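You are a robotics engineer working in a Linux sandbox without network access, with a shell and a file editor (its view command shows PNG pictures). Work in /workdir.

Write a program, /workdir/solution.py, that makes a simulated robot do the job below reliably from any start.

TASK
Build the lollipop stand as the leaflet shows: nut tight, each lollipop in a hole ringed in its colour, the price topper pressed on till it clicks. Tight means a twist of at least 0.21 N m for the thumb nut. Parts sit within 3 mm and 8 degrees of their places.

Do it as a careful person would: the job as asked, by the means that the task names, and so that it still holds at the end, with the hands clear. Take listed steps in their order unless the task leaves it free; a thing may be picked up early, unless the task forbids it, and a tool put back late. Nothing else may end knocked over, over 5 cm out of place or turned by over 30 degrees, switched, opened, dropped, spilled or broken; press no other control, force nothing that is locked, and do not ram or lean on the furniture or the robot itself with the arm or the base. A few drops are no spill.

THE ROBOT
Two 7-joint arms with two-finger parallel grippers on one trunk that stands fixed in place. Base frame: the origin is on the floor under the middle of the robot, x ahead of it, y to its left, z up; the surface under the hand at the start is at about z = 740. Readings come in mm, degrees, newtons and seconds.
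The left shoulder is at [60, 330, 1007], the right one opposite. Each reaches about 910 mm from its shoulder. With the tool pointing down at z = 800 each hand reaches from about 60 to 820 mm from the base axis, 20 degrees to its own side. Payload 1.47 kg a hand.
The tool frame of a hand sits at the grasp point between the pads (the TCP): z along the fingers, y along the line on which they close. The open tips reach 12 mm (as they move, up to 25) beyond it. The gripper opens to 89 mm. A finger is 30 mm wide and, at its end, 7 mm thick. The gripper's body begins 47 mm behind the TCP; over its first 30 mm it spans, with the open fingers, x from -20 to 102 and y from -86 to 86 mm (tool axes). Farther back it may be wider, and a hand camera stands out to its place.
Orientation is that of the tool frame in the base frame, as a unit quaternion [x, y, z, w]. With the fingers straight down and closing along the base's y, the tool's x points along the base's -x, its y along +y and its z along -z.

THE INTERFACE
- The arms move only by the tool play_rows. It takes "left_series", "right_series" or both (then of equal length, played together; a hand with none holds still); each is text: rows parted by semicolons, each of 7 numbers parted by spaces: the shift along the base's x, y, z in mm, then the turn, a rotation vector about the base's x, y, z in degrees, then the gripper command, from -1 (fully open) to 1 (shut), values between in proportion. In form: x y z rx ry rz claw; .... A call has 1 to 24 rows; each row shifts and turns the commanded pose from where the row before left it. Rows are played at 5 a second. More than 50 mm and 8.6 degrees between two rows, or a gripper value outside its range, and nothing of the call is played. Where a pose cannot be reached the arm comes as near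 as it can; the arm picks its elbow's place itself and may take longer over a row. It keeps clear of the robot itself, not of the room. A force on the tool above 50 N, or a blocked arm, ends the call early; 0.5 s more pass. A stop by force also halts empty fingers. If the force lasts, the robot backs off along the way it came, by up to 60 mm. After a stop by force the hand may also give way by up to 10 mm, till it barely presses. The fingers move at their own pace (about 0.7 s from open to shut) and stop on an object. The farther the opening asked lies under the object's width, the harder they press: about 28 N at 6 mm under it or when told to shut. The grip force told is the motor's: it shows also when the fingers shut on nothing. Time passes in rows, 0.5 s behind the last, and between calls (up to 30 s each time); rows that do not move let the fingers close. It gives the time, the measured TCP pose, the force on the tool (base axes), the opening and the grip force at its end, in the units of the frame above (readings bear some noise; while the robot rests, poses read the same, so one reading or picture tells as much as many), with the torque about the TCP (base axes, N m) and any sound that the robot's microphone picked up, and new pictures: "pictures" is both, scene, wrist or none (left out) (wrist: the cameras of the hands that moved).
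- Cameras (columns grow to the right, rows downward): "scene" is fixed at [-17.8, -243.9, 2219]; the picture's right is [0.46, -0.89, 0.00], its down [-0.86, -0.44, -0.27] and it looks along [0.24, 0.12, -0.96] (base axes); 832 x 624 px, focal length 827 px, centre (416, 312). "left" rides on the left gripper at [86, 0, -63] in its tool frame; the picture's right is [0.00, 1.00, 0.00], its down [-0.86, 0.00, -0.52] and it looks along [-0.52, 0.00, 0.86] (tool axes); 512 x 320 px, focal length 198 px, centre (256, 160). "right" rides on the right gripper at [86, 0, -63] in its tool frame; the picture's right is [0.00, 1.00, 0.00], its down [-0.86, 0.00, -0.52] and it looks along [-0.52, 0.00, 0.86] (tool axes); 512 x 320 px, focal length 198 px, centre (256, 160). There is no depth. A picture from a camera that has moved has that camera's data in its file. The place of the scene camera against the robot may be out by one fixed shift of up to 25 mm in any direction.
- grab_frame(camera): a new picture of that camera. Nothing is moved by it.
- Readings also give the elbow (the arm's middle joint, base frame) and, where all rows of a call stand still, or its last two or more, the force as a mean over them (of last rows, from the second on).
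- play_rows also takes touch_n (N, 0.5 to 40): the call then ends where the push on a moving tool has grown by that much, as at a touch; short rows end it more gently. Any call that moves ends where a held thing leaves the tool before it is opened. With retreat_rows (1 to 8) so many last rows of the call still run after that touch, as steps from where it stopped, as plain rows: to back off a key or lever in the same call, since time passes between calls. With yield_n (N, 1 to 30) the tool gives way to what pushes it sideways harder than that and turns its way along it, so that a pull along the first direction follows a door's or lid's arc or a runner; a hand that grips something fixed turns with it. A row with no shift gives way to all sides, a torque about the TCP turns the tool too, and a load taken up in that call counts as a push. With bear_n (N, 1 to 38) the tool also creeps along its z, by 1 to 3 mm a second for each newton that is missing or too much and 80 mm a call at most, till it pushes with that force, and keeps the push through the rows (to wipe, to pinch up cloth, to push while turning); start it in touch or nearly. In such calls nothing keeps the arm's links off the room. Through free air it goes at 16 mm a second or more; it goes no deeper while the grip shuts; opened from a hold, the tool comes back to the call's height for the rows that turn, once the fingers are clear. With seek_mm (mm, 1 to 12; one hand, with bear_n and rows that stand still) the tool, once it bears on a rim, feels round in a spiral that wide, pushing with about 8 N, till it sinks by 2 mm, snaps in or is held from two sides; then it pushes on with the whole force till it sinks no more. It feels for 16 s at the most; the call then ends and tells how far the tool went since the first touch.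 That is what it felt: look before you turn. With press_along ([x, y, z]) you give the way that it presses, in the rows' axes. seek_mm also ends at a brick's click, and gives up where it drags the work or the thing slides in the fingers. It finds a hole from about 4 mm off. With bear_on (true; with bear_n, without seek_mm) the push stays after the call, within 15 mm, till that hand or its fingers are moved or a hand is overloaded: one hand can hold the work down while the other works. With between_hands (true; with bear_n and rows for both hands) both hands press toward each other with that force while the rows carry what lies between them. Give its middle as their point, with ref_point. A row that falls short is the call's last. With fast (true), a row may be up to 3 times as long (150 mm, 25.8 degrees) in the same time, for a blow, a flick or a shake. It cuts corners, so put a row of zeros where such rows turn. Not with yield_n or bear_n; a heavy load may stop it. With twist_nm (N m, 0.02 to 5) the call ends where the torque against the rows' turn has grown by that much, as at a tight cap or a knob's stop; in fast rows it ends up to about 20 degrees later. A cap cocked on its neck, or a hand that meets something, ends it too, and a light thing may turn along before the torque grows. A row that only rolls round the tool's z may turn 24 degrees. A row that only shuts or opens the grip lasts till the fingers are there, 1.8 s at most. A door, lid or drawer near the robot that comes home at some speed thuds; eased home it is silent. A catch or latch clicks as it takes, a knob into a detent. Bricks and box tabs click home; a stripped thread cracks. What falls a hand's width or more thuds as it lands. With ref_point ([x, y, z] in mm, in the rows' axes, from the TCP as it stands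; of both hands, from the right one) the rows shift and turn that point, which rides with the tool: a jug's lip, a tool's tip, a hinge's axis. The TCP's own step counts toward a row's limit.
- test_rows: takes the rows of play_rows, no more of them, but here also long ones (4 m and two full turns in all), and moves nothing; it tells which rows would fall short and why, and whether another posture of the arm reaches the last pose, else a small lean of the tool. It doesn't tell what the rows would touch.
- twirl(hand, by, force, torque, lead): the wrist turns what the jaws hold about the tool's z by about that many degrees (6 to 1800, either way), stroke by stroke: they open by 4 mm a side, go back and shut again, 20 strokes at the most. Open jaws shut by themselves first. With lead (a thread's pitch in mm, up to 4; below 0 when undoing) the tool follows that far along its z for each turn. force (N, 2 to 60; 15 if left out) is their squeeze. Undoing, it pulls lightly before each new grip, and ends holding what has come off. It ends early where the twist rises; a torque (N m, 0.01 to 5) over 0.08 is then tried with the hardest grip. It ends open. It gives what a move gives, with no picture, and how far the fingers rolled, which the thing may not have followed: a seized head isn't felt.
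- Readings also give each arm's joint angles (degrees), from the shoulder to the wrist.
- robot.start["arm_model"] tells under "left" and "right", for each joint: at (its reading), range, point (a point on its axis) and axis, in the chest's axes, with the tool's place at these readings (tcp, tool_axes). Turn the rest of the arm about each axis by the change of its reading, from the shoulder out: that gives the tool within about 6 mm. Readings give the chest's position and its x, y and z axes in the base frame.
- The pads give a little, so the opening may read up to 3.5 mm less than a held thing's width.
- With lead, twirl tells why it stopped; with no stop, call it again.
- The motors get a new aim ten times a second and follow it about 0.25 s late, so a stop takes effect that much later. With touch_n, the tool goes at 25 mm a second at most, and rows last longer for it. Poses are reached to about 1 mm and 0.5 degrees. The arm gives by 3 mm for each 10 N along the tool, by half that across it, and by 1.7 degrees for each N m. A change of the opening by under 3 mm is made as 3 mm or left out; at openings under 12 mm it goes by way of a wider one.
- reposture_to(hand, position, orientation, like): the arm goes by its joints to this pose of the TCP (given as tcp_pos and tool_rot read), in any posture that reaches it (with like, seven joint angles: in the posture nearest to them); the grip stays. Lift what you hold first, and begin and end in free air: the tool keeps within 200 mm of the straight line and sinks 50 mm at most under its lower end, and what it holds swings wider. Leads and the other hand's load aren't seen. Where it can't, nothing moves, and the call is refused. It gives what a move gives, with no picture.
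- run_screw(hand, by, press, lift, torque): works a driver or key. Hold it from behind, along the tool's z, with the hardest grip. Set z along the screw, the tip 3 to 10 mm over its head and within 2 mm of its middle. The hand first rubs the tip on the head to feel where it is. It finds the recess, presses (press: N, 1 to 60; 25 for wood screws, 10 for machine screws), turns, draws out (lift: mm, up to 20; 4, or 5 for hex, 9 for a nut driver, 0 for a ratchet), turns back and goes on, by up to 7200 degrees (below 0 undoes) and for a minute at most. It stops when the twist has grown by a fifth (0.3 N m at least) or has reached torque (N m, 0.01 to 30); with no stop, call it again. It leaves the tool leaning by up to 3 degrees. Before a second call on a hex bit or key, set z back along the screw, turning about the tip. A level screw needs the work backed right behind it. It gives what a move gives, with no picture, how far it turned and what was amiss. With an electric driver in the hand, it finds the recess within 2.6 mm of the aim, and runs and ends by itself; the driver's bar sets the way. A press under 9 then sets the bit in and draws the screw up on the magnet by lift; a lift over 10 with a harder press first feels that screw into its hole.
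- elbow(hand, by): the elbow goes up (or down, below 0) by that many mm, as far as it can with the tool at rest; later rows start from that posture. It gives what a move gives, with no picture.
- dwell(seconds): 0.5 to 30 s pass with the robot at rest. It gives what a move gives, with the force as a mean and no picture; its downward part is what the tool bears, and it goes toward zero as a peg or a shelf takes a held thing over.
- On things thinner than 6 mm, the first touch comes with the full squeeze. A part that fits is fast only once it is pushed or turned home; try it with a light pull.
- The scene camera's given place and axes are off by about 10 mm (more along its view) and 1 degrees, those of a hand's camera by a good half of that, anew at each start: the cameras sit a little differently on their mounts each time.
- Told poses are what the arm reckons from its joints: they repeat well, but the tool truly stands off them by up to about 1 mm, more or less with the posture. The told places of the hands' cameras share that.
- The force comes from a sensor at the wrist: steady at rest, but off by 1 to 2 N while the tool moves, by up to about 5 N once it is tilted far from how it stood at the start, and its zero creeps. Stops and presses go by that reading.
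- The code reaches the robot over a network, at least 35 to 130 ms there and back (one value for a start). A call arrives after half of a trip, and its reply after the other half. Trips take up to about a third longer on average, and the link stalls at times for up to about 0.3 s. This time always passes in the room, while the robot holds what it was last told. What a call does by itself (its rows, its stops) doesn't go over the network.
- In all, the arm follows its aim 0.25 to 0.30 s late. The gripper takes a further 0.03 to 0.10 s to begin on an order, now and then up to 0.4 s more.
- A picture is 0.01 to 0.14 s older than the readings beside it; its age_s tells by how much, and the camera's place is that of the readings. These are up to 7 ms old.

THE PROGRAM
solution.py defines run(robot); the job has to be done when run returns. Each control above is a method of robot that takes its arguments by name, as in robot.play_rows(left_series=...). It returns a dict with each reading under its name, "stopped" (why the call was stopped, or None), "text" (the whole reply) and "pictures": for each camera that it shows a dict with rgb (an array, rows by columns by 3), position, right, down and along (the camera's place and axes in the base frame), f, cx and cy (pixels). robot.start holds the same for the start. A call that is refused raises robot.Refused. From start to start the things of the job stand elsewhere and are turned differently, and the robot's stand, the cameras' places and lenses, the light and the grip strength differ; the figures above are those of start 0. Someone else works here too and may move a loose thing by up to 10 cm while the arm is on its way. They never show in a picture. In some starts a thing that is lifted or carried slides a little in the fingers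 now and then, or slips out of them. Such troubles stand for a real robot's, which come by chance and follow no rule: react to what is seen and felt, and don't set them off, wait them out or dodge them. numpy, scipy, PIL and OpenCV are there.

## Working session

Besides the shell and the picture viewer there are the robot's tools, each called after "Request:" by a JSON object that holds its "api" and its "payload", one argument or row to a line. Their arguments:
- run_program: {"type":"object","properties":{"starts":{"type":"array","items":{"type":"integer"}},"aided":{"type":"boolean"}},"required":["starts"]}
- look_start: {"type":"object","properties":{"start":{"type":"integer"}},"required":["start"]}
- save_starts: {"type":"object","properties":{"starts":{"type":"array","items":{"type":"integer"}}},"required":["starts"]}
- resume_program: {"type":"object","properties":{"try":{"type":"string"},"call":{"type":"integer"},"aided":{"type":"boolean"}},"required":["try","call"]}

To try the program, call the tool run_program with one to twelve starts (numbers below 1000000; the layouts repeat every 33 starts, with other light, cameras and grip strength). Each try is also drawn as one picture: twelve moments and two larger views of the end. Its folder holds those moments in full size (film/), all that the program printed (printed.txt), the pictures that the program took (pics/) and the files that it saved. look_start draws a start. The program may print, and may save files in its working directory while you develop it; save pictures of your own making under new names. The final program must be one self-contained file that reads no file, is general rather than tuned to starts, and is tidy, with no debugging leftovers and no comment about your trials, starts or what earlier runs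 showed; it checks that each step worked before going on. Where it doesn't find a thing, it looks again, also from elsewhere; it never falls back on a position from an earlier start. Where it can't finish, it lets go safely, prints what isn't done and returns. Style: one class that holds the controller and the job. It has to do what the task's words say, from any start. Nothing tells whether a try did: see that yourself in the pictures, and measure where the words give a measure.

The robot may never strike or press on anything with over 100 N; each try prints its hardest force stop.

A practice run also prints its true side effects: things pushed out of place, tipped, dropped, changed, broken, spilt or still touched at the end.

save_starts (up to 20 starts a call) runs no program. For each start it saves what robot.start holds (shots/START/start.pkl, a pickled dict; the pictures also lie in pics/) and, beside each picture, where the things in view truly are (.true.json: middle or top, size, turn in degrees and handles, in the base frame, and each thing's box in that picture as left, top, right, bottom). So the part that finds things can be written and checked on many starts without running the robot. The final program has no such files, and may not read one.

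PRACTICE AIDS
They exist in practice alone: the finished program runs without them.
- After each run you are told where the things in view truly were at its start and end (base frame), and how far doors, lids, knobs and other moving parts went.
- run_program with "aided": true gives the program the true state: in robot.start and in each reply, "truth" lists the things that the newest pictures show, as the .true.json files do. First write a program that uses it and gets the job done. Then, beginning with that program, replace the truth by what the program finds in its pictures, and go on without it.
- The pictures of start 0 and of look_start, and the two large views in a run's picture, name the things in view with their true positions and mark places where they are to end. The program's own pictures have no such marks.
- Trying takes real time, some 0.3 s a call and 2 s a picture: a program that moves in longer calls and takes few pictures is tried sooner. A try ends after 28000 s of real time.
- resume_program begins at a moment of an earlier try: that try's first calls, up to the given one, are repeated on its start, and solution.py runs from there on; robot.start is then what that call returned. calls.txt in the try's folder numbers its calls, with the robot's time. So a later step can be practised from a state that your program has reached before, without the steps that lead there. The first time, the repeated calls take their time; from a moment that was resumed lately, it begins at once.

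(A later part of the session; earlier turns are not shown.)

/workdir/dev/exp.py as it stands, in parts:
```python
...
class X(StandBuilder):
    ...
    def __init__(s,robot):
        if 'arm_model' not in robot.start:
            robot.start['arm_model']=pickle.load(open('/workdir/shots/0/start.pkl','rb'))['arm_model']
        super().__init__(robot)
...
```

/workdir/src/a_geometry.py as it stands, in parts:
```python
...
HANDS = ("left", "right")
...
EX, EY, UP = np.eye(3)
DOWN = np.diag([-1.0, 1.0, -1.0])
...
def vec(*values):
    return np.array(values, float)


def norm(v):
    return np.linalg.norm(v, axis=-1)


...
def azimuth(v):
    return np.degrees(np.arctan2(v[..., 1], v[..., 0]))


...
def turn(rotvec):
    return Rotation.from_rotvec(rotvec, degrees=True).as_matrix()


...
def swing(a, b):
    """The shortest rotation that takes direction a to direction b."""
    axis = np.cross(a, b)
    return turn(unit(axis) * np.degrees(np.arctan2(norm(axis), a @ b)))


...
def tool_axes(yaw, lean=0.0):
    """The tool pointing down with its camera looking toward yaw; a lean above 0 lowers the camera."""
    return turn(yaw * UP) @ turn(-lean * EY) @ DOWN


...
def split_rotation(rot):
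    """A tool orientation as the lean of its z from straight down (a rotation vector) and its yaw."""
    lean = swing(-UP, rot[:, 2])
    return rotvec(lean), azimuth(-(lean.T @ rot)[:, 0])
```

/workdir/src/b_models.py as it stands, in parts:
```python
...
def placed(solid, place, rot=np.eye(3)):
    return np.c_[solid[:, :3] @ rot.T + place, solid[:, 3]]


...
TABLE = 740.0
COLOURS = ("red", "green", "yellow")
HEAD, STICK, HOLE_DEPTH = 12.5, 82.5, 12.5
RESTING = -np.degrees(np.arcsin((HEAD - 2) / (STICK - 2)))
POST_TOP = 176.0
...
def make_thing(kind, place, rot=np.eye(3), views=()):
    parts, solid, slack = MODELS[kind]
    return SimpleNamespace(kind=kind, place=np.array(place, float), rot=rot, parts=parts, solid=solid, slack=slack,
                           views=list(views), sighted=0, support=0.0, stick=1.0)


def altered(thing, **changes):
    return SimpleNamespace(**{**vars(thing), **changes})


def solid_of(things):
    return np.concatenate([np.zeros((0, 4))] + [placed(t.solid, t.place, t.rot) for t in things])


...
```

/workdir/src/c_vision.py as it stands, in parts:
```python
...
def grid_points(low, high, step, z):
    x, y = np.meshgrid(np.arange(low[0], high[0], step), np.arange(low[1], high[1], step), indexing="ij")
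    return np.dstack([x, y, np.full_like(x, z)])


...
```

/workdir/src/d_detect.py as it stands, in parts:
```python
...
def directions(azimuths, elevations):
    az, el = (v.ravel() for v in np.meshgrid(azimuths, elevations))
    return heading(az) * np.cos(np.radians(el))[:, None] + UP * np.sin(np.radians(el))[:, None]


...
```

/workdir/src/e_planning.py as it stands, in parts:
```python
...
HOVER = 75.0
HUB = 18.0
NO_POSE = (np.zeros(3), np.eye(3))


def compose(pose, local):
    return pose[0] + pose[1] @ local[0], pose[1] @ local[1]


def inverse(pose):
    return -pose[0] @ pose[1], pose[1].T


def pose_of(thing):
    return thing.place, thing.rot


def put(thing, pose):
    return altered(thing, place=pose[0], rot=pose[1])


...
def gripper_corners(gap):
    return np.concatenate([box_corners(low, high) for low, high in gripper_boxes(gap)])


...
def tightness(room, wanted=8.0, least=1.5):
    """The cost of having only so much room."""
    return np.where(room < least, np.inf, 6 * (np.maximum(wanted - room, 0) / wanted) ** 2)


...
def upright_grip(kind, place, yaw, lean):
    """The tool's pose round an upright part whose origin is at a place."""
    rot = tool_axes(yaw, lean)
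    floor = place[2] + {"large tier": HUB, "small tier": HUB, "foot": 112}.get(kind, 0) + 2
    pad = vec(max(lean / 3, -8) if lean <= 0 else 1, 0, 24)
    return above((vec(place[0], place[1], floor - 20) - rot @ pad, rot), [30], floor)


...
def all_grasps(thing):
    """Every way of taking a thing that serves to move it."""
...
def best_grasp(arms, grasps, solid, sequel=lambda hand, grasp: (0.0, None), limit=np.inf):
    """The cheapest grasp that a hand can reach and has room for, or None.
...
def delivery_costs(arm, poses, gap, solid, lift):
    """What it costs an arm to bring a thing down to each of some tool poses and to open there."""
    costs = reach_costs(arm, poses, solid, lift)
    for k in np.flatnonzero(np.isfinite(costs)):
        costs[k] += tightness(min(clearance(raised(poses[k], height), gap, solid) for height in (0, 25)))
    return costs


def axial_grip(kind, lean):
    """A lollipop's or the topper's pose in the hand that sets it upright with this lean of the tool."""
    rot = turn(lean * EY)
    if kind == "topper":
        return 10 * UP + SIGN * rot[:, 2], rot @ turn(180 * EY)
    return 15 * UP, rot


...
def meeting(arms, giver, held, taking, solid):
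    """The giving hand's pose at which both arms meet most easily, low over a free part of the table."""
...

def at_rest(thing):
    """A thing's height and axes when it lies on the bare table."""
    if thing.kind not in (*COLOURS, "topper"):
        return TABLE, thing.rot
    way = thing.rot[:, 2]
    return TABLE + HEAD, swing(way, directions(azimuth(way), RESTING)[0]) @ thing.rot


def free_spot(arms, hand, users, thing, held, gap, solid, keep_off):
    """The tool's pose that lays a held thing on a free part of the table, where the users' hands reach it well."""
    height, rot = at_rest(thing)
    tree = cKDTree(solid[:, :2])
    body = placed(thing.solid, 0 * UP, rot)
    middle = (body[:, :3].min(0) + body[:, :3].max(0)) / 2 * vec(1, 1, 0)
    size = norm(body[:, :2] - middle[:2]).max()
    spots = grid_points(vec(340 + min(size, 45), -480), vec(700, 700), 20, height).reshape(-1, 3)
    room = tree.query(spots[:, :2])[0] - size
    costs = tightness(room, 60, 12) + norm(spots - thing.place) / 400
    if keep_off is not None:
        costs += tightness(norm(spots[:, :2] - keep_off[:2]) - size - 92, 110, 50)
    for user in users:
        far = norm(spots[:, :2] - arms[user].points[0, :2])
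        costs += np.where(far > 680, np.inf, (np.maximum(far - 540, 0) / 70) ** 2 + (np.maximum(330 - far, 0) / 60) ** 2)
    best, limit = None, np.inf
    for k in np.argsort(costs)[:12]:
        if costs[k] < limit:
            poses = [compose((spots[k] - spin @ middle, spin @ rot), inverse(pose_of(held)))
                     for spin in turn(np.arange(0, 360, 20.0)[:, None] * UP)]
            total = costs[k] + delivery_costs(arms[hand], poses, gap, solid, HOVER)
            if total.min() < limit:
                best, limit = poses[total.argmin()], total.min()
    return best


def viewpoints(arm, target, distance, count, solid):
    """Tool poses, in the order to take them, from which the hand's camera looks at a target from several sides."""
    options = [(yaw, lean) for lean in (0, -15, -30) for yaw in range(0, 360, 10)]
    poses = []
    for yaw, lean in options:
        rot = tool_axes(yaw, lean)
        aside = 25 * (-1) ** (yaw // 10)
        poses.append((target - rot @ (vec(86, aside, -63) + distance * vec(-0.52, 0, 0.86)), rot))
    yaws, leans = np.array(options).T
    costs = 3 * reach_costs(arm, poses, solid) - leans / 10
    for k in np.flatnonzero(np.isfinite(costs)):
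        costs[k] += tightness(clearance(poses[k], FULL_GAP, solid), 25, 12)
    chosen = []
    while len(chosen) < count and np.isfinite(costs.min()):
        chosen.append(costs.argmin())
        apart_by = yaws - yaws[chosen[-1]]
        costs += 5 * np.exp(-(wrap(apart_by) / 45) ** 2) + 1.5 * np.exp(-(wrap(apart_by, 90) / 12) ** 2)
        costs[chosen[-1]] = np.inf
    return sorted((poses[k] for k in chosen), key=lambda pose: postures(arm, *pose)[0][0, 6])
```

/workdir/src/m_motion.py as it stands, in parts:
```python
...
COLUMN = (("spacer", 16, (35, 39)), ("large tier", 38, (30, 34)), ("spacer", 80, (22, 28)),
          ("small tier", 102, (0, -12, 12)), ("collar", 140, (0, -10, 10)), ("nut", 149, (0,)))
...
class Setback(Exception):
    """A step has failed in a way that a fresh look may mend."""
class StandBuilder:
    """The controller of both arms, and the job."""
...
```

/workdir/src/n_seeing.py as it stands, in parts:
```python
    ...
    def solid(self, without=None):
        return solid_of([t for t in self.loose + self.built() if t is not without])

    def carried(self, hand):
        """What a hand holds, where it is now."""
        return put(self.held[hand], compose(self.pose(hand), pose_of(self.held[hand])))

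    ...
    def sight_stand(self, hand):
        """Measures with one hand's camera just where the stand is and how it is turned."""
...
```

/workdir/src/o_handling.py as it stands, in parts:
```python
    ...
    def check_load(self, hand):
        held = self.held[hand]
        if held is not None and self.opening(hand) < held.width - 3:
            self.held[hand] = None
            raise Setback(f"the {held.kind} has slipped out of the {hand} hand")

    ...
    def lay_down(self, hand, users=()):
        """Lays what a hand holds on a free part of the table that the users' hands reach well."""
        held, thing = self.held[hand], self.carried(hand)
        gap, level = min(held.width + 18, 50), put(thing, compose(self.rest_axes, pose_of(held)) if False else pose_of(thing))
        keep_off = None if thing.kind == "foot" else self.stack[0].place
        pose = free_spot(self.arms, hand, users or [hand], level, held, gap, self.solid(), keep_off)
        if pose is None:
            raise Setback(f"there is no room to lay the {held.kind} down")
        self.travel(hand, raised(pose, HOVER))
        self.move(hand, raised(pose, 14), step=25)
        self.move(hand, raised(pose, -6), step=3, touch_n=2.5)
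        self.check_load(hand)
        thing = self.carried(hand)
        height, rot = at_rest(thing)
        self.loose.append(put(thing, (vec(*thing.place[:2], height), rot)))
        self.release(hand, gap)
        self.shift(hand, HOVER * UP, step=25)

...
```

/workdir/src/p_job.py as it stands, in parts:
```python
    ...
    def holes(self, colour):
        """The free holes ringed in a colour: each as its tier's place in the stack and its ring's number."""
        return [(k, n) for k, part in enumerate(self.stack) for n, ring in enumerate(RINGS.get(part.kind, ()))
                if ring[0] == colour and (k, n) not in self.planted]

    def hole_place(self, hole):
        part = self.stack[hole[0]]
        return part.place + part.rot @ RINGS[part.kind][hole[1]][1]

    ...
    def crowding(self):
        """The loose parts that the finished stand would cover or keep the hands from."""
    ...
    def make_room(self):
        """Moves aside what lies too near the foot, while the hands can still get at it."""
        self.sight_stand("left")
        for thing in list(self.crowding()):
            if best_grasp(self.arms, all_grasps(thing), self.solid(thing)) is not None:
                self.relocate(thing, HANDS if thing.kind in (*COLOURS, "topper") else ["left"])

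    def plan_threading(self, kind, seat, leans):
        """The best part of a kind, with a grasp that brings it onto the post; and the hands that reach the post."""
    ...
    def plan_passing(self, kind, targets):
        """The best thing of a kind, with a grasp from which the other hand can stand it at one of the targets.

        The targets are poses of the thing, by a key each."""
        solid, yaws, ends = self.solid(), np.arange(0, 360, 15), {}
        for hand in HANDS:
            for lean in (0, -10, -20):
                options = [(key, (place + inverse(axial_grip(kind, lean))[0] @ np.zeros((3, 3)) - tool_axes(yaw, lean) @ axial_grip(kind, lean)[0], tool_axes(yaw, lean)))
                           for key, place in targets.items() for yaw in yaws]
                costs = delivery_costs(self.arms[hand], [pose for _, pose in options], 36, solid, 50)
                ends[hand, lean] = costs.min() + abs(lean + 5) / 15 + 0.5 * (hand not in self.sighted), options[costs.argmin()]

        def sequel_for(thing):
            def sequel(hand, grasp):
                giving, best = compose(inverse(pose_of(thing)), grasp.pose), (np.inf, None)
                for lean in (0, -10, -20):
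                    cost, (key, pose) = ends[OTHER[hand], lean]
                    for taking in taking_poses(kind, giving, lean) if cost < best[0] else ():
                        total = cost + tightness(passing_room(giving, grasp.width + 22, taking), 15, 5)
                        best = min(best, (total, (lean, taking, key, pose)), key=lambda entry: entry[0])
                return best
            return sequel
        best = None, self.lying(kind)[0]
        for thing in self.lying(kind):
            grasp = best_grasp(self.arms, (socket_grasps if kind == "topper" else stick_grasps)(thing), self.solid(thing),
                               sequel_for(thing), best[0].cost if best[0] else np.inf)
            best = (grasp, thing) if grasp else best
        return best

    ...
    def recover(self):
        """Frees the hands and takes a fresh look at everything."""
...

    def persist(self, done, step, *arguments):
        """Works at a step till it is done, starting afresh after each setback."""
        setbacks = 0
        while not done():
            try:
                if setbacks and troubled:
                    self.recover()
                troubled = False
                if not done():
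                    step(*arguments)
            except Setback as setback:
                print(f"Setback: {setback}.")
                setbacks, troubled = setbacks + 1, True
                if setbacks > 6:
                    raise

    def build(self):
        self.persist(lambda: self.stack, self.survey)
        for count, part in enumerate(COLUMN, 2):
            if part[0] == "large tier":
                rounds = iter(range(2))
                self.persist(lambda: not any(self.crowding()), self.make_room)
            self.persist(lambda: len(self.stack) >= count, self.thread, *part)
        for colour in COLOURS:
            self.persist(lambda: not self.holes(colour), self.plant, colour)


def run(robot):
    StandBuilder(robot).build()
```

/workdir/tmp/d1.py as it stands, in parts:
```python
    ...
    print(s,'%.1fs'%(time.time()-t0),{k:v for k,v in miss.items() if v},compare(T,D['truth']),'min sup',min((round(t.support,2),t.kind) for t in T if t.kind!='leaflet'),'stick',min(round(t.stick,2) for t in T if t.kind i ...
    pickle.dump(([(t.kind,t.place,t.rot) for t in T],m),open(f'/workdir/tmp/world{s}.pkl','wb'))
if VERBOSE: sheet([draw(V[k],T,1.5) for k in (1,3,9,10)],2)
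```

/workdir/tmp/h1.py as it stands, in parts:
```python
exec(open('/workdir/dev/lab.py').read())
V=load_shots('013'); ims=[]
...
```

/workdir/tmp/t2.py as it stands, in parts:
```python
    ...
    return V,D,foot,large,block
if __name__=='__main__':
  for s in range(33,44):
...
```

```bash
cd /workdir && python - <<'E'
s=open('src/p_job.py').read()
s=s.replace('''                options = [(key, (place + inverse(axial_grip(kind, lean))[0] @ np.zeros((3, 3)) - tool_axes(yaw, lean) @ axial_grip(kind, lean)[0], tool_axes(yaw, lean)))
                           for key, place in targets.items() for yaw in yaws]
''','''                options = [(key, (place - rot @ axial_grip(kind, lean)[0], rot))
                           for key, place in targets.items() for rot in (tool_axes(yaw, lean) for yaw in yaws)]
''')
s=s.replace('''        The targets are poses of the thing, by a key each."""''','''        The targets are places for the thing, by a key each."""''')
s=s.replace('''        self.sight_stand("left")
        for thing in list(self.crowding()):''','''        for thing in list(self.crowding()):''')
s=s.replace('''        self.sight_stand("left")
        for _ in range(3):
''','''        self.sight_stand("left")
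        if kind == "large tier":
            self.make_room()
        for _ in range(3):
''')
a=s.index('    def persist'); b=s.index('def run(')
s=s[:a]+'''    def persist(self, done, step, *arguments):
        """Works at a step till it is done, starting afresh after each setback."""
        setbacks, troubled = 0, False
        while troubled or not done():
            try:
                if troubled:
                    self.recover()
                    troubled = False
                else:
                    step(*arguments)
            except Setback as setback:
                print(f"Setback: {setback}.")
                setbacks, troubled = setbacks + 1, True
                if setbacks > 6:
                    raise

    def build(self):
        self.persist(lambda: self.stack, self.survey)
        for count, part in enumerate(COLUMN, 2):
            self.persist(lambda: len(self.stack) >= count, self.thread, *part)
        for colour in COLOURS:
            self.persist(lambda: not self.holes(colour), self.plant, colour)


'''+s[b:]
open('src/p_job.py','w').write(s)

s=open('src/o_handling.py').read()
a=s.index('        held, thing = self.held[hand], self.carried(hand)\n        gap, level'); b=s.index('        if pose is None:\n            raise Setback(f"there is no room')
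s=s[:a]+'''        held = self.held[hand]
        gap, keep_off = min(held.width + 18, 50), None if held.kind == "foot" else self.stack[0].place
        pose = free_spot(self.arms, hand, users or [hand], held, self.pose(hand), gap, self.solid(), keep_off)
'''+s[b:]
s=s.replace('''        thing = self.carried(hand)
        height, rot = at_rest(thing)
        self.loose.append(put(thing, (vec(*thing.place[:2], height), rot)))
''','''        self.loose.append(at_rest(self.carried(hand)))
''')
open('src/o_handling.py','w').write(s)

s=open('src/e_planning.py').read()
a=s.index('def at_rest'); b=s.index('def viewpoints')
s=s[:a]+'''def at_rest(thing):
    """A thing as it lies once it is let go on the bare table."""
    way, lying = thing.rot[:, 2], thing.kind in LYING
    rot = swing(way, directions(azimuth(way), RESTING)[0] if lying else UP) @ thing.rot
    return put(thing, (vec(*thing.place[:2], TABLE + HEAD * lying), rot))


def setting_down(held, tool, gap):
    """The tool's height and axes at which what it holds comes nearest to rest on the table."""
    rots = [swing(tool[1] @ held.rot[:, 2], UP) @ tool[1]]
    if held.kind in LYING:
        rots = [tool_axes(0, lean) for lean in sorted(range(-69, 46, 3), key=abs)]
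    load, options = solid_of([held]), []
    for rank, rot in enumerate(rots):
        heights = load[:, :3] @ rot[2]
        lowest = min((heights - load[:, 3]).min(), (gripper_corners(min(gap, held.width)) @ rot[2]).min() - 0.5)
        options.append((heights.mean() - lowest + 0.1 * rank, TABLE - lowest, rot))
    return min(options, key=lambda option: option[0])[1:]


def free_spot(arms, hand, users, held, tool, gap, solid, keep_off):
    """The tool's pose that lays a held thing on a free part of the table, where the users' hands reach it well."""
    height, rot = setting_down(held, tool, gap)
    body = placed(solid_of([held]), 0 * UP, rot)
    middle = (body[:, :3].min(0) + body[:, :3].max(0)) / 2 * vec(1, 1, 0)
    size = norm(body[:, :2] - middle[:2]).max()
    spots = grid_points(vec(330 + min(size, 70), -480), vec(700, 700), 20, height).reshape(-1, 3)
    costs = tightness(cKDTree(solid[:, :2]).query(spots[:, :2])[0] - size, 60, 10) + norm(spots - tool[0]) / 400
    if keep_off is not None:
        costs += tightness(norm(spots[:, :2] - keep_off[:2]) - size - 92, 110, 30)
    for user in users:
        far = norm(spots[:, :2] - arms[user].points[0, :2])
        costs += (np.maximum(far - 560, 0) / 70) ** 2 + (np.maximum(330 - far, 0) / 60) ** 2 + 30 * (far > 690)
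    best, limit = None, np.inf
    for k in np.argsort(costs)[:25]:
        if costs[k] < limit:
            poses = [(spots[k] - spin @ middle, spin @ rot) for spin in turn(np.arange(0, 360, 20.0)[:, None] * UP)]
            total = costs[k] + delivery_costs(arms[hand], poses, gap, solid, HOVER)
            if total.min() < limit:
                best, limit = poses[total.argmin()], total.min()
    return best


'''+s[b:]
s=s.replace("NO_POSE = (np.zeros(3), np.eye(3))\n","")
open('src/e_planning.py','w').write(s)
s=open('src/b_models.py').read()
s=s.replace('COLOURS = ("red", "green", "yellow")\n','COLOURS = ("red", "green", "yellow")\nLYING = (*COLOURS, "topper")\n')
open('src/b_models.py','w').write(s)
for f in ('src/o_handling.py','src/p_job.py'):
    s=open(f).read().replace('in (*COLOURS, "topper")','in LYING'); open(f,'w').write(s)
E
cat > dev/plan.py <<'E'
# offline walk through the plan on a surveyed layout
exec(open('/workdir/dev/lab.py').read())
exec(compile(''.join(open(f).read() for f in sorted(glob.glob('/workdir/src/[m-z]_*.py'))),'job','exec'))
START=pickle.load(open('/workdir/shots/0/start.pkl','rb'))
def dry(s,verbose=False):
    W,m=pickle.load(open(f'/workdir/tmp/world{s}.pkl','rb'))[:2]
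    b=StandBuilder(SimpleNamespace(start=START)); T=[make_thing(*w) for w in W]
    b.stack=[t for t in T if t.kind=='foot']; b.loose=[t for t in T if t.kind!='foot']; b.sighted=set(HANDS); out=[]
    def remove(t): b.loose=[u for u in b.loose if u is not t]
    def relocate(t,users):
        g=best_grasp(b.arms,all_grasps(t),b.solid(t))
        if g is None: out.append(f'!STUCK {t.kind}{t.place.astype(int)}'); remove(t); return False
        remove(t); held=altered(put(t,compose(inverse(g.pose),pose_of(t))),width=g.width)
        p=free_spot(b.arms,g.hand,users,held,g.pose,min(g.width+18,50),b.solid(),b.stack[0].place)
        if p is None: out.append(f'!NOSPOT {t.kind}'); return False
        u=at_rest(put(held,compose(p,pose_of(held)))); b.loose.append(u); out.append(f'[move {t.kind}{t.place[:2].astype(int)}>{u.place[:2].astype(int)} {g.hand[0]} w{g.width:.0f} {g.cost:.1f}]'); return True
    for kind,seat,leans in COLUMN:
        if kind=='large tier':
            for t in list(b.crowding()): out.append('crowd'); relocate(t,HANDS if t.kind in LYING else ['left'])
        g,t,able=b.plan_threading(kind,seat,leans)
        if g is None and able and relocate(t,able[:1]): g,t,able=b.plan_threading(kind,seat,leans)
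        if g is None: out.append(f'!FAIL {kind} {able}')
        else: out.append(f'{kind[:3]}:{g.hand[0]}{g.cost:.0f}')
        remove(t); b.stack.append(make_thing(kind,b.stack[0].place+seat*UP,b.stack[0].rot))
    for kind in [c for c in COLOURS for _ in range(4)]+['topper']:
        if not any(t.kind==kind for t in b.loose): out.append('!none'); continue
        tg={0:b.stack[0].place+163*UP} if kind=='topper' else {h:b.hole_place(h)+70*UP for h in b.holes(kind)}
        g,t=b.plan_passing(kind,tg)
        if g is None:
            if not relocate(t,HANDS): continue
            g,t=b.plan_passing(kind,tg)
        remove(t)
        if g is None: out.append(f'!FAIL {kind}'); continue
        lean,taking,key,pose=g.plan
        held=put(t,compose(inverse(g.pose),pose_of(t))); mt=meeting(b.arms,g.hand,held,taking,b.solid())
        out.append(f'{kind[0]}:{g.hand[0]}{g.cost:.0f}'+(f'/{lean}' if lean else '')+('!NOMEET' if mt is None else ''))
        if verbose: print(kind,t.place,g.hand,round(g.cost,1),g.opening,split_rotation(g.pose[1]),lean,compose(mt,pose_of(held))[0] if mt else None,split_rotation(pose[1])[1].round())
        if kind!='topper': b.planted[key]=make_thing(kind,tg[key],DOWN)
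    return out
if __name__=='__main__':
    for s in map(int,sys.argv[1:]):
        t0=time.time(); o=dry(s,len(sys.argv)==2); print(s,'%.0fs'%(time.time()-t0),' '.join(o),flush=True)
E
python dev/plan.py 33
```

```text
red [ 591.04 -204.99  752.5 ] right 0.3 26 (array([0., 0., 0.]), np.float64(-104.0)) 0 [460. 250. 860.] 180.0
red [ 707.69 -286.49  752.5 ] right 0.3 26 (array([0., 0., 0.]), np.float64(138.5)) 0 [460. 250. 860.] 90.0
red [ 373.95 -209.24  752.5 ] left 0.3 26 (array([0., 0., 0.]), np.float64(67.49999999999997)) 0 [460. 250. 860.] 180.0
red [ 476.06 -426.62  752.5 ] right 0.7 26 (array([0., 0., 0.]), np.float64(112.0)) 0 [460. 300. 860.] 90.0
green [ 502.68 -248.6   752.5 ] right 0.3 26 (array([0., 0., 0.]), np.float64(168.99999999999997)) 0 [460. 300. 860.] -135.0
green [ 453.92 -200.64  752.5 ] left 0.3 26 (array([0., 0., 0.]), np.float64(101.5)) 0 [460. 250. 860.] 135.0
green [623.99  38.59 752.5 ] left 1.6 26 (array([0.2 , 7.93, 0.  ]), np.float64(89.04514785304701)) 0 [460. 250. 860.] -135.0
green [ 331.34 -444.99  752.5 ] right 1.7 26 (array([0., 0., 0.]), np.float64(117.00000000000003)) 0 [460. 250. 860.] 135.0
yellow [ 392.03 -422.35  752.5 ] right 0.4 26 (array([0., 0., 0.]), np.float64(158.49999999999997)) 0 [460. 300. 860.] 45.0
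yellow [339.96 -63.53 752.5 ] left 1.3 26 (array([0., 0., 0.]), np.float64(116.00000000000001)) 0 [460. 150. 970.] 120.0
yellow [ 550.16 -415.07  752.5 ] right 3.5 16 (array([0., 0., 0.]), np.float64(164.50000000000003)) 0 [460. 300. 860.] 45.0
topper [287.44 136.15 752.78] right 0.4 44 (array([0., 0., 0.]), np.float64(-22.32590288959373)) 0 [460. 250. 860.] 45.0
33 27s spa:l0 lar:l0 spa:l0 sma:l0 col:r0 [move nut[ 294 -354]>[465 160] l w30 0.5] nut:r0 r:r0 r:r0 r:l0 r:r1 g:r0 g:l0 g:l2 g:r2 y:r0 y:l1 y:r4 !STUCK yellow[ 398 -281  752] t:r0
```

```bash
cd /workdir && ls -la . src dev && cat build.sh && wc -l src/*.py
```

```text
.:
total 140
drwxr-xr-x 10 agent agent  4096 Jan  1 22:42 .
drwxr-xr-x 22 root  root   4096 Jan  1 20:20 ..
drwxr-xr-x  2 agent agent  4096 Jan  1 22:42 __pycache__
-rwxr-xr-x  1 agent agent   276 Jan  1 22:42 build.sh
drwxr-xr-x  3 agent agent  4096 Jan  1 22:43 dev
drwxr-xr-x  2 agent agent  4096 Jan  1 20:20 pics
drwxr-xr-x 25 agent agent  4096 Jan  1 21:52 runs
drwxr-xr-x 39 agent agent  4096 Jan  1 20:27 shots
-rw-r--r--  1 agent agent 87929 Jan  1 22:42 solution.py
drwxr-xr-x  2 agent agent  4096 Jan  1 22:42 src
drwxr-xr-x  3 agent agent  4096 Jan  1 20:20 start0
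drwxr-xr-x  2 agent agent  4096 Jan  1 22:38 tmp

dev:
total 48
drwxr-xr-x  3 agent agent 4096 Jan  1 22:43 .
drwxr-xr-x 10 agent agent 4096 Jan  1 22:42 ..
drwxr-xr-x  2 agent agent 4096 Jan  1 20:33 __pycache__
-rw-r--r--  1 agent agent 3309 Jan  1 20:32 base.py
-rw-r--r--  1 agent agent 1254 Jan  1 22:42 exp.py
-rw-r--r--  1 agent agent 1383 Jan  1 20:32 kin.py
-rw-r--r--  1 agent agent 5051 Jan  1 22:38 lab.py
-rw-r--r--  1 agent agent 4790 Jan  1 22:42 old_motion.py
-rw-r--r--  1 agent agent 2980 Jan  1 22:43 plan.py
-rw-r--r--  1 agent agent 1897 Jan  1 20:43 vis.py

src:
total 112
drwxr-xr-x  2 agent agent  4096 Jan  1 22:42 .
drwxr-xr-x 10 agent agent  4096 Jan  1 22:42 ..
-rw-r--r--  1 agent agent  5071 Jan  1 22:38 a_geometry.py
-rw-r--r--  1 agent agent  8317 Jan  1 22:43 b_models.py
-rw-r--r--  1 agent agent 10499 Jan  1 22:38 c_vision.py
-rw-r--r--  1 agent agent 12288 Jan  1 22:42 d_detect.py
-rw-r--r--  1 agent agent 14656 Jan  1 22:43 e_planning.py
-rw-r--r--  1 agent agent 10119 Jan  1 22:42 m_motion.py
-rw-r--r--  1 agent agent  6001 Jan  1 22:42 n_seeing.py
-rw-r--r--  1 agent agent  6354 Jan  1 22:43 o_handling.py
-rw-r--r--  1 agent agent 14753 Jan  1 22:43 p_job.py
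#!/bin/bash
# build.sh [dev]: joins the sources into solution.py; with 'dev', adds the logging shim
cd /workdir; cat src/*.py > solution.py
[ "$1" = dev ] && echo "exec(open('/workdir/dev/shim.py').read())" >> solution.py
python -m py_compile solution.py && wc -l solution.py
  137 src/a_geometry.py
  183 src/b_models.py
  206 src/c_vision.py
  228 src/d_detect.py
  312 src/e_planning.py
  187 src/m_motion.py
  121 src/n_seeing.py
  117 src/o_handling.py
  284 src/p_job.py
 1775 total
```

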